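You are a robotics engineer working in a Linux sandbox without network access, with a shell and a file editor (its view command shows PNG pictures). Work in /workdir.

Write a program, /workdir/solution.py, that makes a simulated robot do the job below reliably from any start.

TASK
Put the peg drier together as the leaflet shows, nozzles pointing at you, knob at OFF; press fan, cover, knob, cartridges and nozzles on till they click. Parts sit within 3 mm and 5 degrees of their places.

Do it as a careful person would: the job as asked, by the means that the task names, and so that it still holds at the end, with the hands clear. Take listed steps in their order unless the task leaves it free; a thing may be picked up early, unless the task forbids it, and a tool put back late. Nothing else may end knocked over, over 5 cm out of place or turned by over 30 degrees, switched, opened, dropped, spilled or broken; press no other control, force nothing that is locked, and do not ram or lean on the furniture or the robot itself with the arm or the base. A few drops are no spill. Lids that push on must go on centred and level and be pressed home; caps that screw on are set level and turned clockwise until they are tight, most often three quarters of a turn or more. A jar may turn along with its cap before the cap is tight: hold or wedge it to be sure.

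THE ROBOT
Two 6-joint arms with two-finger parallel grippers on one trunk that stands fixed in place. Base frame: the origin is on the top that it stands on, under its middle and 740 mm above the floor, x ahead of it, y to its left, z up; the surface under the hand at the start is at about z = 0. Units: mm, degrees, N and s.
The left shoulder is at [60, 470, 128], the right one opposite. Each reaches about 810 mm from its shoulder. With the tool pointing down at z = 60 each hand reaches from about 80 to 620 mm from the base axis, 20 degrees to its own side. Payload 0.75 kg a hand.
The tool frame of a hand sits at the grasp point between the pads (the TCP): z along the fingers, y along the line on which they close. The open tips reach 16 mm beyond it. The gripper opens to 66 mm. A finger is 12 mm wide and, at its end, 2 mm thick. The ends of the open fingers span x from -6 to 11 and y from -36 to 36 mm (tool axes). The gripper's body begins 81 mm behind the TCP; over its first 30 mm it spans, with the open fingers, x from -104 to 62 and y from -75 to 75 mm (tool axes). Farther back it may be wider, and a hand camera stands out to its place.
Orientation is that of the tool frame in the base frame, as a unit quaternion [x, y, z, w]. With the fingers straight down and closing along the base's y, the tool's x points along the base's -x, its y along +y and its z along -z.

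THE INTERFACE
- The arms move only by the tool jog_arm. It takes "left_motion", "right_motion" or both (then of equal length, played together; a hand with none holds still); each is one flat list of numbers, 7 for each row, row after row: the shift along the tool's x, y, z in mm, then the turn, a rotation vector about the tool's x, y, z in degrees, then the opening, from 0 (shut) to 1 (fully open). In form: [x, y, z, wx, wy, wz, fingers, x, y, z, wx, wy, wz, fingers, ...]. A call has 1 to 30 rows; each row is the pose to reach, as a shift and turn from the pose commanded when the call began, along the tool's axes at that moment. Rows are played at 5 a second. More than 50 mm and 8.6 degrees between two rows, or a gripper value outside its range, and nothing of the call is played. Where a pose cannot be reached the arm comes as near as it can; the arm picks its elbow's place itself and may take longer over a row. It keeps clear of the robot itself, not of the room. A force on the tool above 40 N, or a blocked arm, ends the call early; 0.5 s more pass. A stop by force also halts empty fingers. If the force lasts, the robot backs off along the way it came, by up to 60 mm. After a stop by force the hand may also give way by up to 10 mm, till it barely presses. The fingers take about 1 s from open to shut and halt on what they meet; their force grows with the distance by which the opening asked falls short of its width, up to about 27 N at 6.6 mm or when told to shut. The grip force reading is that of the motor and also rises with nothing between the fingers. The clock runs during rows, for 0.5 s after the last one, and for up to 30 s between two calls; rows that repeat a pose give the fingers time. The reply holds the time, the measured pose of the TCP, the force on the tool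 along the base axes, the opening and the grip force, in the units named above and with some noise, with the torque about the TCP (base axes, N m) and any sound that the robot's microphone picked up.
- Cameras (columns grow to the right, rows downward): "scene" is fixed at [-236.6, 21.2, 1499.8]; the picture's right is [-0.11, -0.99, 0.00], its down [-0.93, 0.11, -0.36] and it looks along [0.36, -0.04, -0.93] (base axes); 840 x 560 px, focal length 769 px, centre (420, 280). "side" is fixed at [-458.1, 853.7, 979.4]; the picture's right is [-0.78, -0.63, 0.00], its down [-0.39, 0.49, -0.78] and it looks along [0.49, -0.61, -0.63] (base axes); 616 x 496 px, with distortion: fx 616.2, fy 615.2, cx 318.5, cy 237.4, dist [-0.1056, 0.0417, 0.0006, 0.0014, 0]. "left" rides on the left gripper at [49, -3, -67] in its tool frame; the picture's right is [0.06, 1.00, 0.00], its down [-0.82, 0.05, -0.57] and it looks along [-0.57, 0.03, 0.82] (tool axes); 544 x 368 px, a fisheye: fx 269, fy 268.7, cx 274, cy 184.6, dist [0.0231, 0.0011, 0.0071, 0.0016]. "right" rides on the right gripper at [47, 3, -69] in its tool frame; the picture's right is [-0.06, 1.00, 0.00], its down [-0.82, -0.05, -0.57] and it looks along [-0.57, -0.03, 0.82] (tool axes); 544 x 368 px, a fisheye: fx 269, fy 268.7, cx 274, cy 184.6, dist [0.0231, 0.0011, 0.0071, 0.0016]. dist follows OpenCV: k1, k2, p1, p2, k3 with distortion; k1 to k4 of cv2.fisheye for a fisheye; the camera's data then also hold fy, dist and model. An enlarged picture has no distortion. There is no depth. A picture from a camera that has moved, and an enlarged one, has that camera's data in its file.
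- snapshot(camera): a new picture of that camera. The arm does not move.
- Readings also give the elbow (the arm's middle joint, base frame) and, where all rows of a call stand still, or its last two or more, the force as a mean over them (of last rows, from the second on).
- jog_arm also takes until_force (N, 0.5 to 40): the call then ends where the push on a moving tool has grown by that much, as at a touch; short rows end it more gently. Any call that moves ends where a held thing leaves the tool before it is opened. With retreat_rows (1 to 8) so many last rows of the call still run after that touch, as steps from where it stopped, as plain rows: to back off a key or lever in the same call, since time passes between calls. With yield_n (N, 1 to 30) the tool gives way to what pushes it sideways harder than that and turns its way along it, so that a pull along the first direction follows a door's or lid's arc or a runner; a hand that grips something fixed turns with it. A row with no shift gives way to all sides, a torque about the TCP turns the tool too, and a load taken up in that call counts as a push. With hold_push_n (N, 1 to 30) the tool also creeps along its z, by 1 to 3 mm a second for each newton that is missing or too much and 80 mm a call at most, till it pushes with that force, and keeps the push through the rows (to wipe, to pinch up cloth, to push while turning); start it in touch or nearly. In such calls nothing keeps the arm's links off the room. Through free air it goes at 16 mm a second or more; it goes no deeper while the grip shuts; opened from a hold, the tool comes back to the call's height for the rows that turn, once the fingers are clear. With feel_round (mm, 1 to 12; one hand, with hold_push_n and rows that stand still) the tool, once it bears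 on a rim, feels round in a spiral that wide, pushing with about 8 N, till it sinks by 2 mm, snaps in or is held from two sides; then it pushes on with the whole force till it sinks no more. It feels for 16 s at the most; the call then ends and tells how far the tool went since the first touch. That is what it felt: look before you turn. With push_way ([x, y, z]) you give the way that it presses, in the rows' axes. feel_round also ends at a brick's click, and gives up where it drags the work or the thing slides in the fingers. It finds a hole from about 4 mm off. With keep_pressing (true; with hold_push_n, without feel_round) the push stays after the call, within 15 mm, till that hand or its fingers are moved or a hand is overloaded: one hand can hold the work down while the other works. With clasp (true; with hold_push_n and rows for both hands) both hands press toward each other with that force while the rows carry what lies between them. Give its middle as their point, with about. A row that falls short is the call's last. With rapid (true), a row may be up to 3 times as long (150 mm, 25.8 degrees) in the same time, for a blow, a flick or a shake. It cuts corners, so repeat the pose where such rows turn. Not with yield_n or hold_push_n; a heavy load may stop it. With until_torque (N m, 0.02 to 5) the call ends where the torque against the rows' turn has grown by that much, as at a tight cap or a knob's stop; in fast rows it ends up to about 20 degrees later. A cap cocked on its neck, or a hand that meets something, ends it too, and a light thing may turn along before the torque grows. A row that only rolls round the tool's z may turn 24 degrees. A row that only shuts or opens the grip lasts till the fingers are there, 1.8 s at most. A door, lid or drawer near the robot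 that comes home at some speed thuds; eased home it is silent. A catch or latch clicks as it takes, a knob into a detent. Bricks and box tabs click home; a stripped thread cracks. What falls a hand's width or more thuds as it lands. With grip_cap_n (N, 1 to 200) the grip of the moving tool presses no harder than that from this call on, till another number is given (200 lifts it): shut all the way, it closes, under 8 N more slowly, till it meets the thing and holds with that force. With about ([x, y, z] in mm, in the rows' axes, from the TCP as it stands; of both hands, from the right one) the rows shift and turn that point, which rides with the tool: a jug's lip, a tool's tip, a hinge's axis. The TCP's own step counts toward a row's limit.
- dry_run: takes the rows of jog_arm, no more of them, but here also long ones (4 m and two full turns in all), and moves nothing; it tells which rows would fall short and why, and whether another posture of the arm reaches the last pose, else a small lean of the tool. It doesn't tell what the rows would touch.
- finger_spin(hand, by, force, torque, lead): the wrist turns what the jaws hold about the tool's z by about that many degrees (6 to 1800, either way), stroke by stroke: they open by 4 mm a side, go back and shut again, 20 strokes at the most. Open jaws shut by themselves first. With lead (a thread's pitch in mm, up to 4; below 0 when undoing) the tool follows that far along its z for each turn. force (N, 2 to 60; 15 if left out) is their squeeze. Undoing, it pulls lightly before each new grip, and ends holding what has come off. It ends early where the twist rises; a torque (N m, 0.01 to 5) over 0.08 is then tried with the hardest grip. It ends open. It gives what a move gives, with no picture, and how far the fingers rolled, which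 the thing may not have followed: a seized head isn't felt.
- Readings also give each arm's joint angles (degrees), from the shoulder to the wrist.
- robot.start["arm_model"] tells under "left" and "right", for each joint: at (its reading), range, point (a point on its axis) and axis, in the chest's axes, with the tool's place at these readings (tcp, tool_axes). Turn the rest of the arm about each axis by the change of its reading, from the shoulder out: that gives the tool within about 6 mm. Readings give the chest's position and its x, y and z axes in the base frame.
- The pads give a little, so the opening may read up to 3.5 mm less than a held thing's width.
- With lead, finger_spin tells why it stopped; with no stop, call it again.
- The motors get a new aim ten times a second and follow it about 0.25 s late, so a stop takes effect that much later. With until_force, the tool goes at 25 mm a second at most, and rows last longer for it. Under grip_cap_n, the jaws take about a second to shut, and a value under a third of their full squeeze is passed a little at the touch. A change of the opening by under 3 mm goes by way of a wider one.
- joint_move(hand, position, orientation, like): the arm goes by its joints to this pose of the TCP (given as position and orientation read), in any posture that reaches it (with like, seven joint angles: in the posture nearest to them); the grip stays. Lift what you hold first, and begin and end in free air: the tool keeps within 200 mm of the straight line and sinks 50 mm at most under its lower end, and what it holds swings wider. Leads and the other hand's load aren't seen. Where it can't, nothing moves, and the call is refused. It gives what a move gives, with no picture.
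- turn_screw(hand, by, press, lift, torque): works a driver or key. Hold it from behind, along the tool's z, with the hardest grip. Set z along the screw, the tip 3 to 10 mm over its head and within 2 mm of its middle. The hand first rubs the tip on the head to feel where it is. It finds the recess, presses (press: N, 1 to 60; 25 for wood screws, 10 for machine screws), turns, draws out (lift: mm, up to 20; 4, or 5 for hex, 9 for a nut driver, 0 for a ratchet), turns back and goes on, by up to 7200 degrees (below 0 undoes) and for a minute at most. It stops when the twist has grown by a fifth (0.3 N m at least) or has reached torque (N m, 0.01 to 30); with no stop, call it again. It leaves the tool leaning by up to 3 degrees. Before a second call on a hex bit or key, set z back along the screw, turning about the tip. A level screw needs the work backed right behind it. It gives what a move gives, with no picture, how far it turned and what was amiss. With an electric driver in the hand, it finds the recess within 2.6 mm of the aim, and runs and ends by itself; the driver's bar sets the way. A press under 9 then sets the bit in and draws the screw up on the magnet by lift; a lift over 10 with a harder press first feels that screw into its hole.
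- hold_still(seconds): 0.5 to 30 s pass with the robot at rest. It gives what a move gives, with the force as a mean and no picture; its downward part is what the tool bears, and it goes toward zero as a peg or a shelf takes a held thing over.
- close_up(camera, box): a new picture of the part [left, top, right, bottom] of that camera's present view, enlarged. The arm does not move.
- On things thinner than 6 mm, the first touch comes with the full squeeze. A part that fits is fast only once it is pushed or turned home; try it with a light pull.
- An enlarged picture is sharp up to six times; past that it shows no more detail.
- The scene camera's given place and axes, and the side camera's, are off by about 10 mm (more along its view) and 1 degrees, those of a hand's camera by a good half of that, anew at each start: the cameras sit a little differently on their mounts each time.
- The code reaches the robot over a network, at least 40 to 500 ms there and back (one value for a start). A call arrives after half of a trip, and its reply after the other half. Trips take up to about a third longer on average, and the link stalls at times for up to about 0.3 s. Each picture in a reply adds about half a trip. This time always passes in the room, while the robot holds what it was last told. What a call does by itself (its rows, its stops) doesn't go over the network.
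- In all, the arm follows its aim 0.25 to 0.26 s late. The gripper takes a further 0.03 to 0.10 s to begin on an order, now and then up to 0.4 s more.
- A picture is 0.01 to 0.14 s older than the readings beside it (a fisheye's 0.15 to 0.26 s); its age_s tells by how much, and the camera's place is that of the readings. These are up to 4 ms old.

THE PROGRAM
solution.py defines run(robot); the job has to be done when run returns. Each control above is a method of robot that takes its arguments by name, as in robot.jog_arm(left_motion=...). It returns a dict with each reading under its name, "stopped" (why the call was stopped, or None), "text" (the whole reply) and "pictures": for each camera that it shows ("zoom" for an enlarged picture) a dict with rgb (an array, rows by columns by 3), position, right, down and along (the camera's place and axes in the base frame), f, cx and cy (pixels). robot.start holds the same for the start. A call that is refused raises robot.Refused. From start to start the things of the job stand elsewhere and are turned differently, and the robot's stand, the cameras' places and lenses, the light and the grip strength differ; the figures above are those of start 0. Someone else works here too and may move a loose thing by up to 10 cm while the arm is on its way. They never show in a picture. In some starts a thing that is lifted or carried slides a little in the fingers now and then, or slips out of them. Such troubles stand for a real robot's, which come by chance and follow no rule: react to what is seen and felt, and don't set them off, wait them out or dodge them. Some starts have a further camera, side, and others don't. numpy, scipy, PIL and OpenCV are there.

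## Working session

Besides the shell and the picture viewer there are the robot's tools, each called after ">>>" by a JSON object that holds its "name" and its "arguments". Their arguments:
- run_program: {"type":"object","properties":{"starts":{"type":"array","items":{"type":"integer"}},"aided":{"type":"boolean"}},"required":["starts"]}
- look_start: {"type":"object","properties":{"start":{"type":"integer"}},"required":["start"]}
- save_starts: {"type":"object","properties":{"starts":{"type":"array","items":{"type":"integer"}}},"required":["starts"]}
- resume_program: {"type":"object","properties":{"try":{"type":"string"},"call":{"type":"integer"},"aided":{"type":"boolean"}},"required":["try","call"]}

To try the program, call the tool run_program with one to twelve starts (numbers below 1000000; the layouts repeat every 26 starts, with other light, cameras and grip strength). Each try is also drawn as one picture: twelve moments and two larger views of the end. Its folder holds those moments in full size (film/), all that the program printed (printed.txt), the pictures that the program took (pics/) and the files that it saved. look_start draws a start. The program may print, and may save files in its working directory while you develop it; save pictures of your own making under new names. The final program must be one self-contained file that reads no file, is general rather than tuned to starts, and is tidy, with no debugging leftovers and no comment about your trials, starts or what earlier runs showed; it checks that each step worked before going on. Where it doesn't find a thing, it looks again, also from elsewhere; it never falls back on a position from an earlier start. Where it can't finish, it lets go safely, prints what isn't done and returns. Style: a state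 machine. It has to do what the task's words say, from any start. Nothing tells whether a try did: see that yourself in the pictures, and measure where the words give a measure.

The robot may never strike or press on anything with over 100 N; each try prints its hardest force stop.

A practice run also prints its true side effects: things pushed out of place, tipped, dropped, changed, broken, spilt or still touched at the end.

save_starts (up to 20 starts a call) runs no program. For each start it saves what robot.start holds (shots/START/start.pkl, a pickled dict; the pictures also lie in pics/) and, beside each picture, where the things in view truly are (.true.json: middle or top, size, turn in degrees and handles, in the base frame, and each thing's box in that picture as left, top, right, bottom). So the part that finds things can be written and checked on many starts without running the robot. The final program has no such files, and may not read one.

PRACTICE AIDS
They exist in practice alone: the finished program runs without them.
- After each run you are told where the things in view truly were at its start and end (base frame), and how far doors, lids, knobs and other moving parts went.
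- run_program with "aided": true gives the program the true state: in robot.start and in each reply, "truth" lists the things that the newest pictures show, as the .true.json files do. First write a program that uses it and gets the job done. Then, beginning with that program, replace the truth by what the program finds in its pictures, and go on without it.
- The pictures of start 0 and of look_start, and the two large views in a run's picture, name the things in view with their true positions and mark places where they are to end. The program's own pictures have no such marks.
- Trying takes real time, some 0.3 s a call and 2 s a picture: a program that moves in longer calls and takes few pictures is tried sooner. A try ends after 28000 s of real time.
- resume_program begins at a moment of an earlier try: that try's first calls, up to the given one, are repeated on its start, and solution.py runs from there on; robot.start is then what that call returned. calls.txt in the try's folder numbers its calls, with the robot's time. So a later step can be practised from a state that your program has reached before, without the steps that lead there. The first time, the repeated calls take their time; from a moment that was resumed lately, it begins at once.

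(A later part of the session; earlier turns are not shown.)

View /workdir/v/ends_036.png

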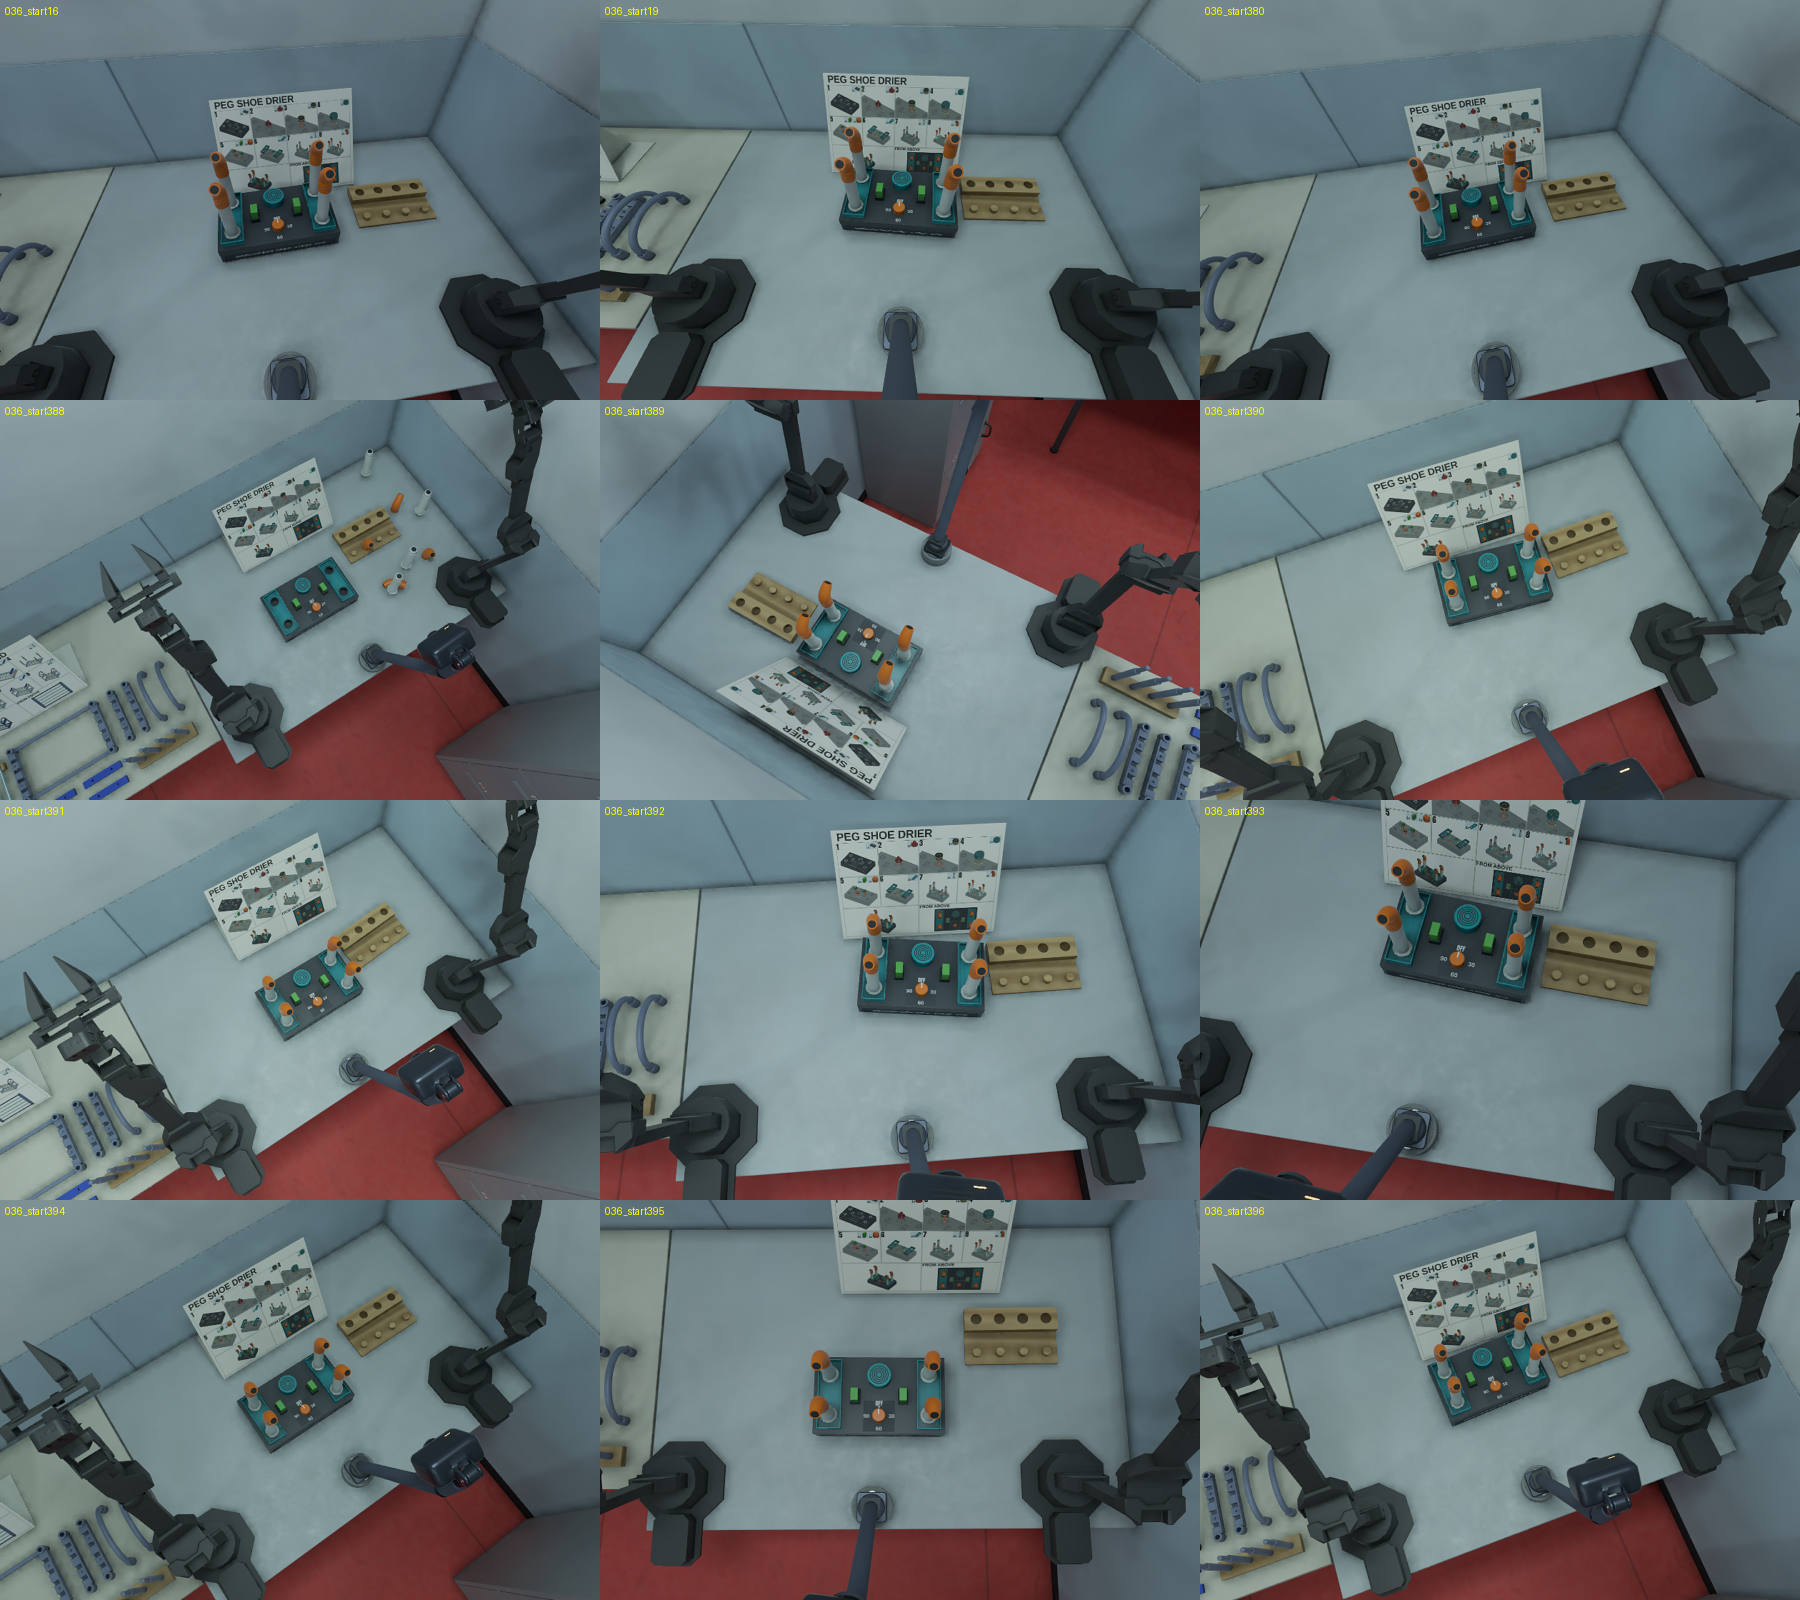

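```bash
cd /workdir && cat src/f_plan.py && cat dev/y5.py dev/y6.py
```

```text
# ---------------------------------------------------------------- planning

HEADINGS = np.arange(0, 360, 15.0)
LEANS = (-90, -75, -60, -48, -35, -25, -12, 0, 12, 25, 35, 48, 60, 75, 90)
FACING = -90.0
COLLAR_OPENING = 50.0
HOOK_PLAY = 16.0


class Hold:
    """The ways to grip one kind of part: a row for each place of the pads and lean, a column for each heading.

    `widths` gives the part's width between the pads at the headings that suit it, or at any. `twists` tells how
    far the shut fingers would push on the part above their pads, and so turn it.
    """

    def __init__(self, model, places, widths, best_lean=0.0):
        self.model = model
        rows = np.array([(*place, lean, rank) for rank, place in enumerate(places) for lean in LEANS])
        aside, height, self.leans, rank = rows.T[..., None]
        self.grasps = turn(Z, HEADINGS) @ shift(aside, 0, height) @ turn(Y, 180 + self.leans) @ shift(z=-PAD)
        self.widths = np.array([widths.get(heading % 180, widths.get("any", np.inf)) for heading in HEADINGS])
        self.opening = min(max(widths.values()) + 15, FULL_OPENING)
        self.back = max(60, model.height - height.min() + 30)
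        unsuited = np.where(np.isinf(self.widths), np.inf, 0)
        self.costs = np.minimum(((self.leans - best_lean) / 30) ** 2, 3) + rank.clip(0, 1) + unsuited
        beads = np.vstack([hand_beads(self.opening), [48, 0, -68, 30]])
        way_in = self.grasps[:, :, None] @ shift(z=np.array([0, -15, -30, -50]))
        self.costs[clearance(carry(way_in, beads[:, :3]), beads[:, 3], model.solids, 10).min(2) < 2.5] = np.inf
        shanks = [[finger_points(width, way)[18:] for way in (-1, 1)] for width in self.widths.clip(0, FULL_OPENING)]
        shanks = carry(self.grasps, np.reshape(shanks, (len(HEADINGS), -1, 3)))
        self.twists = (1.5 - clearance(shanks, np.zeros(1), model.solids, 10)).clip(0)

    def turned(self, costs, angle):
        """The costs of the grasps once the part is turned by the angle."""
        return np.roll(costs, -round(angle / 15), axis=1)

    def over_turns(self, costs):
        """The least cost of each grasp over the turns that leave the part looking the same, and that turn."""
        angles = np.arange(0, 360, self.model.period or 15)
        options = np.array([self.turned(costs, angle) for angle in angles])
        return options.min(0), angles[options.argmin(0)]


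HOLDS = {hold.model: hold for hold in (
    Hold(FAN, [(0, 23)], {"any": 14}),
    Hold(FILTER, [(0, 18)], {"any": 51}),
    Hold(COVER, [(0, 16)], {"any": 59}),
    Hold(CARTRIDGE, [(0, 28)], {90: 18, 0: 30}),
    Hold(KNOB, [(0, 11)], {"any": 32}),
    Hold(TRAY, [(0, 10), (25, 10), (-25, 10)], {90: 58}),
    Hold(TUBE, [(0, 120), (0, 85), (0, 50)], {"any": 30}, -10),
    Hold(NOZZLE, [(0, 25)], {"any": 34}, -10),
)}
TRAY_WALLS = [block((x - 1, x + 1), (-85, 85), (0, 16)) for x in (-28, 28)]
HOOK = Hold(Model("inside of a tray", None, [block((-29, 29), (-85, 85), (0, 2)), *TRAY_WALLS]), [(0, 13)], {"any": 0})


@dataclass
class Move:
    """One arm takes a part, with one of the grasps of a Hold, to a pose on the table or in a seat."""
    cost: float
    arm: Arm = None
    thing: Thing = None
    choice: tuple = None
    goal: np.ndarray = None
    seat: Seat = None
    dragged: bool = False

    @property
    def hold(self):
        return HOOK if self.dragged else HOLDS[self.thing.model]

    @property
    def tool(self):
        """The pose in which the hand takes the part."""
        return self.thing.pose @ self.hold.grasps[self.choice]


NO_MOVE = Move(np.inf)


def cheapest(moves):
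    return min([NO_MOVE, *moves], key=lambda move: move.cost)


def least(costs):
    """The least of the costs, and its row and column."""
    return costs.min(), np.unravel_index(costs.argmin(), costs.shape)


def strain(joints):
    """A cost for postures near a joint's limit or at full stretch."""
    room, stretch = slack(joints), (55 - joints[..., 2]).clip(0)
    return np.where(room > 0, 4 / (room.clip(0) + 2) + (stretch / 14) ** 2, np.inf)


def viewpoints(arm, target, distance, solids, room=25):
    """Clear postures from which the hand's camera sees the target, above the fingers, at that distance."""
    lean, heading, spin = np.array([(0, 0, spin) for spin in range(0, 360, 30)]
                                   + list(product((16, 32, 45), range(0, 360, 45), range(0, 360, 30)))).T
    sights = shift(*target) @ turn(Z, heading) @ turn(Y, 180 + lean) @ turn(Z, spin) @ shift(z=-distance)
    joints = arm.solve(sights @ inv(arm.camera @ turn(X, 12)))
    good = slack(joints) > 5
    if good.any():
        good[good] = arm.gaps(joints[good], solids, load=arm.load()) > room
    return joints[good], lean[good]


class Planner:
    """Chooses which arm takes which part where, and how the base is turned."""

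    def __init__(self, world, arms):
        self.world, self.arms = world, arms
        self.failures = []

    def costs(self, arm, hold, pose, solids, lift=40.0, among=True):
        """For each grasp of a part at this pose, how awkward it is to reach, leave and lift from there."""
        tools = pose @ hold.grasps
        stations = [tools, tools @ shift(z=-25), tools @ shift(z=-hold.back), shift(z=lift) @ tools]
        joints = arm.solve(np.stack(stations, 2))
        costs = strain(joints).max(2)
        costs[(np.ptp(joints, axis=2).max(-1) > 60) | ~np.asarray(among)] = np.inf
        possible = np.isfinite(costs)
        if possible.any():
            gaps = arm.gaps(joints[possible], solids, hold.opening, limit=16).min(1)
            costs[possible] += np.where(gaps > 1.5, 16 / gaps.clip(1) - 1, np.inf)
        for tool in (tool for failed, tool in self.failures if failed is arm):
            apart = motion_of(inv(tool) @ tools.reshape(-1, 4, 4)).reshape(*costs.shape, 6)
            costs += 6 * np.exp(-(norm(apart) / 40) ** 2)
        return costs

    def pick_costs(self, arm, thing, without=()):
        hold, solids = HOLDS[thing.model], self.world.obstacles([thing, *without])
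        return hold.costs + self.costs(arm, hold, thing.pose, solids, among=np.isfinite(hold.costs))

    def seat_costs(self, arm, seat, solids):
        hold, well = HOLDS[seat.model], 9 * (seat.model is FAN)
        pose = shift(z=well) @ self.world.at_seat(seat).pose
        elbows = np.nan_to_num(arm.solve(shift(z=seat.entry) @ pose @ hold.grasps)[..., 2])
        unsure = (hold.leans / 35) ** 4 + ((61 - elbows).clip(0) / (6 if seat.model in (TUBE, TRAY) else 12)) ** 2
        unsure += 5 * (np.cos(np.radians(HEADINGS)) ** 4 + hold.twists) * (seat.model is NOZZLE)
        return hold.over_turns(self.costs(arm, hold, pose, solids, seat.entry + 30) + unsure)

    def spots(self, model, arms, solids, count):
        """Roomy places on the table within the reach of all these arms, best first."""
        places = np.array(list(product(range(80, 600, 15), range(-570, 571, 15), [12.0])))
        places = places[(np.abs(carry(inv(self.world.table.pose), places)[:, :2]) < (360, 540)).all(1)]
        costs = sum(((norm(places - place_of(arm.foot)) - 400) / 200) ** 6 for arm in arms)
        places, costs = places[costs < 14], costs[costs < 14]
        gaps = clearance(places[:, None], np.array([min(model.radius, 28)]), solids, 70)
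        costs, chosen = costs + np.where(gaps > 8, 100 / gaps.clip(1), np.inf), []
        while len(chosen) < count and np.isfinite(costs).any():
            chosen += [shift(*places[costs.argmin(), :2])]
            costs[norm(places - places[costs.argmin()]) < 40] = np.inf
        return chosen

    def set_downs(self, arm, picks, onward=None, keep_out=(), without=()):
        """Yields moves that stand a part on the table; `picks` maps parts of one kind to their grasps' costs.

        `onward` is an arm that is to take the part from there, with the costs of its grasps at the seat.
        """
        picks = {thing: costs for thing, costs in picks.items() if np.isfinite(costs).any()}
        if not picks:
            return
        model = next(iter(picks)).model
        hold, arms = HOLDS[model], {arm, onward[0] if onward else arm}
        things = self.world.fixtures() + self.world.things([*without, *(picks if len(picks) == 1 else ())])
        for spot in self.spots(model, arms, things + list(keep_out), 6):
            there = {each: self.costs(each, hold, spot, things + GUARDS + [FLOOR]) for each in arms}
            gaps = Thing(model, spot @ turn(Z, HEADINGS)).gap(things + list(keep_out))
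            for angle, gap in zip(HEADINGS[gaps > 6], gaps[gaps > 6]):
                later = (hold.costs + hold.turned(there[onward[0]], angle) + onward[1]).min() if onward else 0
                for thing, costs in picks.items():
                    cost, choice = least(costs + hold.turned(there[arm], angle))
                    yield Move(cost + later + 40 / gap, arm, thing, choice, spot @ turn(Z, angle))

    def lay_downs(self, arm, thing, picks, without=()):
        """Yields moves that lay a lying part where it is easier to stand up; `picks` are its grasps' costs."""
        model, hold = thing.model, HOLDS[thing.model]
        if thing.upright or not model.lies or np.isinf(picks).all():
            return
        rest = max(model.lies, key=lambda rest: rest[Z, :3] @ thing.pose[Z, :3])
        from_above = np.isfinite(hold.costs) & (tilt_of(rest @ hold.grasps) > 130)
        things = self.world.fixtures() + self.world.things([thing, *without])
        for spot in self.spots(model, [arm], things, 4):
            standing = self.costs(arm, hold, spot, things + GUARDS + [FLOOR]).min(1, keepdims=True)
            for pose in spot @ turn(Z, HEADINGS[::2]) @ rest:
                gap = Thing(model, pose).gap(things)
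                if gap > 10:
                    there = self.costs(arm, hold, pose, things + GUARDS + [FLOOR], among=from_above)
                    cost, choice = least(picks + there)
                    yield Move(cost + (hold.costs + there + standing).min() + 40 / gap, arm, thing, choice, pose)

    def drags(self, thing, without=()):
        """Yields moves that hook the fingers into a tray and pull it sideways, to where they can straddle it."""
        if thing.model is not TRAY or not thing.upright:
            return
        hold, without = HOLDS[TRAY], [thing, *without]
        solids, things = self.world.obstacles(without), self.world.things(without)
        for arm, distance in product(self.arms, (-60, -35, 35, 60)):
            goal = thing.pose @ shift(distance)
            on_table = (np.abs(carry(inv(self.world.table.pose) @ goal, TRAY.corners)[:, :2]) < (400, 600)).all()
            if on_table and Thing(TRAY, goal).gap(self.world.fixtures() + things) > 3:
                ends = thing.pose, goal @ shift(np.sign(distance) * HOOK_PLAY)
                cost, choice = least(HOOK.costs + sum(self.costs(arm, HOOK, pose, solids) for pose in ends))
                later = min((hold.costs + self.costs(each, hold, goal, solids)).min() for each in self.arms)
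                yield Move(cost + later + 2, arm, thing, choice, goal, dragged=True)

    def toward(self, seat, without=()):
        """The best first move for filling a seat: straight there, or by way of the table."""
        loose, room = [thing for thing in self.world.loose if thing not in without], self.world.at_seat(seat).solids()
        squatters = {thing for thing in loose if thing.gap(room) < -3}
        things = [thing for thing in loose if thing.model is seat.model and squatters <= {thing}]
        picks = {arm: {thing: self.pick_costs(arm, thing, without) for thing in things} for arm in self.arms}
        places = {arm: self.seat_costs(arm, seat, self.world.obstacles(without)) for arm in self.arms}
        moves = []
        for arm, thing in product(self.arms, things):
            cost, choice = least(picks[arm][thing] + places[arm][0])
            moves += [Move(cost - 3, arm, thing, choice, seat.pose @ turn(Z, places[arm][1][choice]), seat)]
        for arm, other in product(self.arms, repeat=2):
            floor = min([costs.min() for costs in picks[arm].values()], default=np.inf) + places[other][0].min()
            if floor + 3 < cheapest(moves).cost:
                moves += self.set_downs(arm, picks[arm], (other, places[other][0]), without=without)
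        onward = min((costs + HOLDS[seat.model].costs).min() for costs, _ in places.values()) + 6
        for arm, thing in product(self.arms, things):
            if picks[arm][thing].min() + onward + 6 < cheapest(moves).cost:
                moves += [replace(move, cost=move.cost + onward)
                          for move in self.lay_downs(arm, thing, picks[arm][thing], without)]
        for thing in things:
            if onward + 4 < cheapest(moves).cost:
                moves += [replace(move, cost=move.cost + onward) for move in self.drags(thing, without)]
        return cheapest(moves)

    def aside(self, thing, keep_out):
        """The best move that gets a part out of the way."""
        picks = {arm: self.pick_costs(arm, thing) for arm in self.arms}
        move = cheapest(move for arm in self.arms for move in self.set_downs(arm, {thing: picks[arm]}, None, keep_out))
        if move is NO_MOVE:
            move = cheapest(move for arm in self.arms for move in self.lay_downs(arm, thing, picks[arm]))
        if min(costs.min() for costs in picks.values()) > 8:
            move = cheapest([move, *self.drags(thing)])
        return move

    def put_away(self, move):
        """The best way to free a hand that is in the middle of a move."""
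        picks = np.full(move.hold.costs.shape, np.inf)
        picks[move.choice] = 0
        best = cheapest(self.set_downs(move.arm, {move.thing: picks}))
        return cheapest(self.lay_downs(move.arm, move.thing, picks)) if best is NO_MOVE else best

    def hemmed_in(self, seat, step):
        """How hard a seat would be to reach if it were the last of its step."""
        others = solids_of(self.world.at_seat(other) for other in step if other is not seat)
        solids = self.world.obstacles(self.world.loose) + others
        return min((self.seat_costs(arm, seat, solids)[0] + HOLDS[seat.model].costs).min() for arm in self.arms)

    def next_move(self, step):
        """The next move of a step, which may be to shift a part that is in the way."""
        seats = [seat for seat in step if not seat.filled]
        if len(seats) > 1:
            seats.sort(key=lambda seat: -self.hemmed_in(seat, step))
        move = self.toward(seats[0])
        if move is not NO_MOVE:
            return move
        loose = self.world.loose
        wanted = [thing for thing in loose if thing.model is seats[0].model] + [self.world.at_seat(seats[0])]
        for thing in sorted(loose, key=lambda thing: min(norm(thing.middle - near.middle) for near in wanted)):
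            if self.toward(seats[0], [thing]) is not NO_MOVE:
                keep_out = [lathe((130, 0), (130, 60)).at(level(near.pose, 0)) for near in wanted + [thing]]
                move = self.aside(thing, keep_out)
                if move is not NO_MOVE:
                    return move
        return cheapest(self.toward(seat) for seat in seats[1:])

    def base_paths(self):
        """Ways to slide the base to a free place and turn its front to the robot, best first.

        Each comes with the poses of its first stroke, the room it sweeps and the parts that stand there.
        """
        start, fixtures = self.world.base.pose, self.world.fixtures()
        rim = np.vstack([rectangle(0, 0, z, 162, 97, spacing=20)[:, :3] for z in (-50, -12)] + [BASE.solids[0].corners])
        needed, options = wrap(FACING - yaw_of(start)), []
        angles = [angle + 3 * np.sign(angle) for angle in (needed, needed - 360 * np.sign(needed)) if abs(angle) < 200]
        for x, y, angle, wait in product(range(255, 346, 15), range(-60, 91, 15), angles, (0, 3, 6)):
            turns = np.append(np.zeros(wait), np.linspace(0, angle, 8 + int(abs(angle) / 7)))
            slide = np.array([x, y, DECK]) - place_of(start)
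            path = shift(*np.outer(slide, np.minimum(np.arange(len(turns)) / 7, 1))) @ start @ turn(Z, turns)
            gaps = clearance(carry(path, rim), np.zeros(1), fixtures, 15)
            if gaps.min() < min(gaps[0] - 1, 10) or gaps[7:].min() < 10:
                continue
            swept = [BASE.solids[0].at(pose) for pose in path]
            ahead = [thing for thing in self.world.loose if thing.gap(swept) < 10]
            first = path[np.abs(turns) <= (abs(angle) / 2 if abs(angle) > 110 else 111)]
            cost = len(ahead) + np.hypot(x - 300, y + 10) / 50 + norm(slide) * (1 + wait / 3) / 100 + abs(angle) / 100
            options += [(cost, first, swept, ahead)]
        return [option[1:] for option in sorted(options, key=lambda option: option[0])]

    def collar_paths(self, path):
        """Tool poses for two hands that come down on opposite collars, take the base along the path and rise."""
        lean, heading = np.array(list(product((0, -12, 12, -24, 24), HEADINGS))).T
        hands = shift(z=4.5 + np.abs(lean) / 12) @ turn(Z, heading) @ turn(Y, 180 + lean) @ shift(-3, 0, -13)
        raised = np.vstack([shift(z=50) @ path[:1], path, shift(z=50) @ path[-1:]])
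        solids, best = self.world.obstacles([self.world.base]), (np.inf, None)
        for x, y in SOCKETS:
            total, tools, others = 0.0, {}, []
            for arm, way in zip(self.arms, (1, -1)):
                options = raised @ shift(way * x, way * y) @ hands[:, None]
                joints = arm.solve(options)
                costs = strain(joints).max(1) + (lean / 15) ** 2
                costs[np.abs(np.diff(joints, axis=1)).max((1, 2)) > 25] = np.inf
                possible = np.isfinite(costs)
                if not possible.any():
                    break
                gaps = np.min([arm.gaps(joints[possible, k], solids + (others[k] if others else []), COLLAR_OPENING)
                               for k in range(len(raised))], 0)
                costs[possible] += np.where(gaps > 8, 60 / gaps.clip(1), np.inf)
                total, tools[arm] = total + costs.min(), options[costs.argmin()]
                others = [arm.solids(posture) for posture in joints[costs.argmin()]] if np.isfinite(total) else []
            else:
                best = min(best, (total, tools), key=lambda entry: entry[0])
        return best[1]

    def next_for_base(self):
        """What to do next for turning the base: a move that clears a part away, or else the hands' paths."""
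        for path, swept, ahead in self.base_paths()[:12]:
            moves = (self.aside(thing, swept) for thing in ahead)
            move = next((move for move in moves if move is not NO_MOVE), NO_MOVE)
            tools = None if ahead else self.collar_paths(path)
            if tools or move is not NO_MOVE:
                return move, tools and (path, tools)
        return NO_MOVE, None
import sys,time; sys.path.insert(0,'/workdir/dev')
from replay import *
run='036_start388'; base=shift(312,78,DECK)@turn(Z,-90)
if len(sys.argv)>1:
  for n in (693,696):
    p=picture(f'/workdir/runs/{run}/pics/{n}_zoom.png'); v=View.of(p,camera_pose(p),white_of(picture(f'/workdir/runs/{run}/pics/000_left.png')))
    v.screens=[]; g=search(v,BASE,base@turn(Z,np.arange(-8,9,2.)),40)[0]
    b,a=fit([v],BASE,g,[20,20,20,5,5,5],10,tries=12)
    t,a2=best_of(fit([v],TRAY,b@shift(x,0,5)@turn(Y,r),[8,8,6,6,6,10],4,tries=4) for x in(-120,) for r in(-10,0,10))
    print(n,round(a,2),round(a2,2),motion_of(inv(b@shift(-120))@t))
v=first_view(run); w=World(); seen=find_base(v); v.pose=shift(325,79,DECK)@turn(Z,-1)@inv(seen)@v.pose
w.find_leaflet(v); w.find_table(v); w.find_rack(v); w.base.pose=base
class R:
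    start=pickle.load(open('/workdir/shots/24/start.pkl','rb'))
arms=[Arm(R,s) for s in SHOULDERS]; pl=Planner(w,arms)
for s in w.seats[:6]+[w.seats[7]]: s.filled=True
seat=w.seats[6]
for roll,pitch,yaw in ((0,0,0),(-4,0,0),(-7,0,0),(-10,0,0),(-13,0,0),(-20,0,0),(10,0,0),(0,4,0),(0,4,12),(-6,3,25)):
    pose=base@shift(-120)@turn(Z,yaw)@turn(Y,roll)@turn(X,pitch); pose=shift(z=DECK-carry(pose,TRAY.corners)[:,2].min())@pose
    t=Thing(TRAY,pose,True); w.loose=[t]; m=pl.next_move(w.steps[5])
    print(roll,pitch,yaw,t.middle,[round(pl.pick_costs(a,t).min(),1) for a in arms],round(m.cost,1),m.arm and m.arm.side,'seat' if m.seat else 'drag' if m.dragged else 'table')
import sys,time; sys.path.insert(0,'/workdir/dev')
from replay import *
run='036_start388'; base=shift(312,78,DECK)@turn(Z,-90); d=f'/workdir/runs/{run}/pics'
v=first_view(run); screens=v.screens; w=World(); seen=find_base(v); err=shift(325,79,DECK)@turn(Z,-1)@inv(seen); v.pose=err@v.pose
w.find_leaflet(v); w.find_table(v); w.find_rack(v); w.base.pose=base
class R:
    start=pickle.load(open('/workdir/shots/24/start.pkl','rb'))
arms=[Arm(R,s) for s in SHOULDERS]; pl=Planner(w,arms)
for s in w.seats[:6]+[w.seats[7]]: s.filled=True
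home=base@shift(-120)
def tell(name):
    m=pl.next_move(w.steps[5])
    print(name,[(t.model.name,motion_of(inv(home)@(t.pose if t.pose[:3,0]@home[:3,0]>0 else t.pose@turn(Z,180)))) for t in w.loose if t.model is TRAY],round(m.cost,1),m.arm and m.arm.side,m.thing and m.thing.model.name,'seat' if m.seat else 'table')
ims=[]
for first in (678,703):
    r=Replay(run); r.files=iter(f'{d}/{n}_zoom.png' for n in range(first,first+11))
    v=scene_view(r); v.screens=screens; v.pose=err@v.pose
    w.loose=[t for t in w.loose if t.model is not TRAY]; w.base.pose=base
    w.follow_base(v); print('base',motion_of(inv(base)@w.base.pose)); w.find_parts(v); tell(first)
    part=v.part(v.pixels(w.base.corners),30); ims+=[draw(part,[(t.model,t.pose) for t in w.loose if t.model is TRAY])]
    px=v.pixels(carry(home,[TRAY.middle])[0])
    v.screens=screens+w.things([w.base]+[t for t in w.loose if t.model is TRAY])
    for merit,t in w.explanations(v,TRAY,px,[]): print('   expl',round(merit,2),motion_of(inv(home)@t.pose))
    v.screens=screens
views=[]
for n in (693,696):
    p=picture(f'{d}/{n}_zoom.png'); v=View.of(p,camera_pose(p),white_of(picture(f'{d}/000_left.png')))
    v.screens=[]; g=search(v,BASE,base@turn(Z,np.arange(-8,9,2.)),40)[0]
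    v.screens=solids_of(Thing(s.model,g@s.pose) for s in w.seats[:8])
    b,a=fit([v],BASE,g,[20,20,20,5,5,5],10,tries=12); print('base fit',a); v.pose=base@inv(b)@v.pose; v.screens=w.things([t for t in w.loose if t.model is TRAY]); views+=[v]
for roll in (0,-10,-20):
    t=Thing(TRAY,home@shift(z=3)@turn(Y,roll)); print(confirm(views,t,[t.pose]),motion_of(inv(home)@t.pose),'lowest',t.corners[:,2].min().round(1),[round(pl.pick_costs(a,t,w.loose).min(),1) for a in arms])
sheet(ims+[draw(v,[(TRAY,t.pose)]) for v in views],2)
pickle.dump((w.leaflet.pose,w.table.pose,w.rack.pose,err),open('/tmp/y6.pkl','wb'))
```

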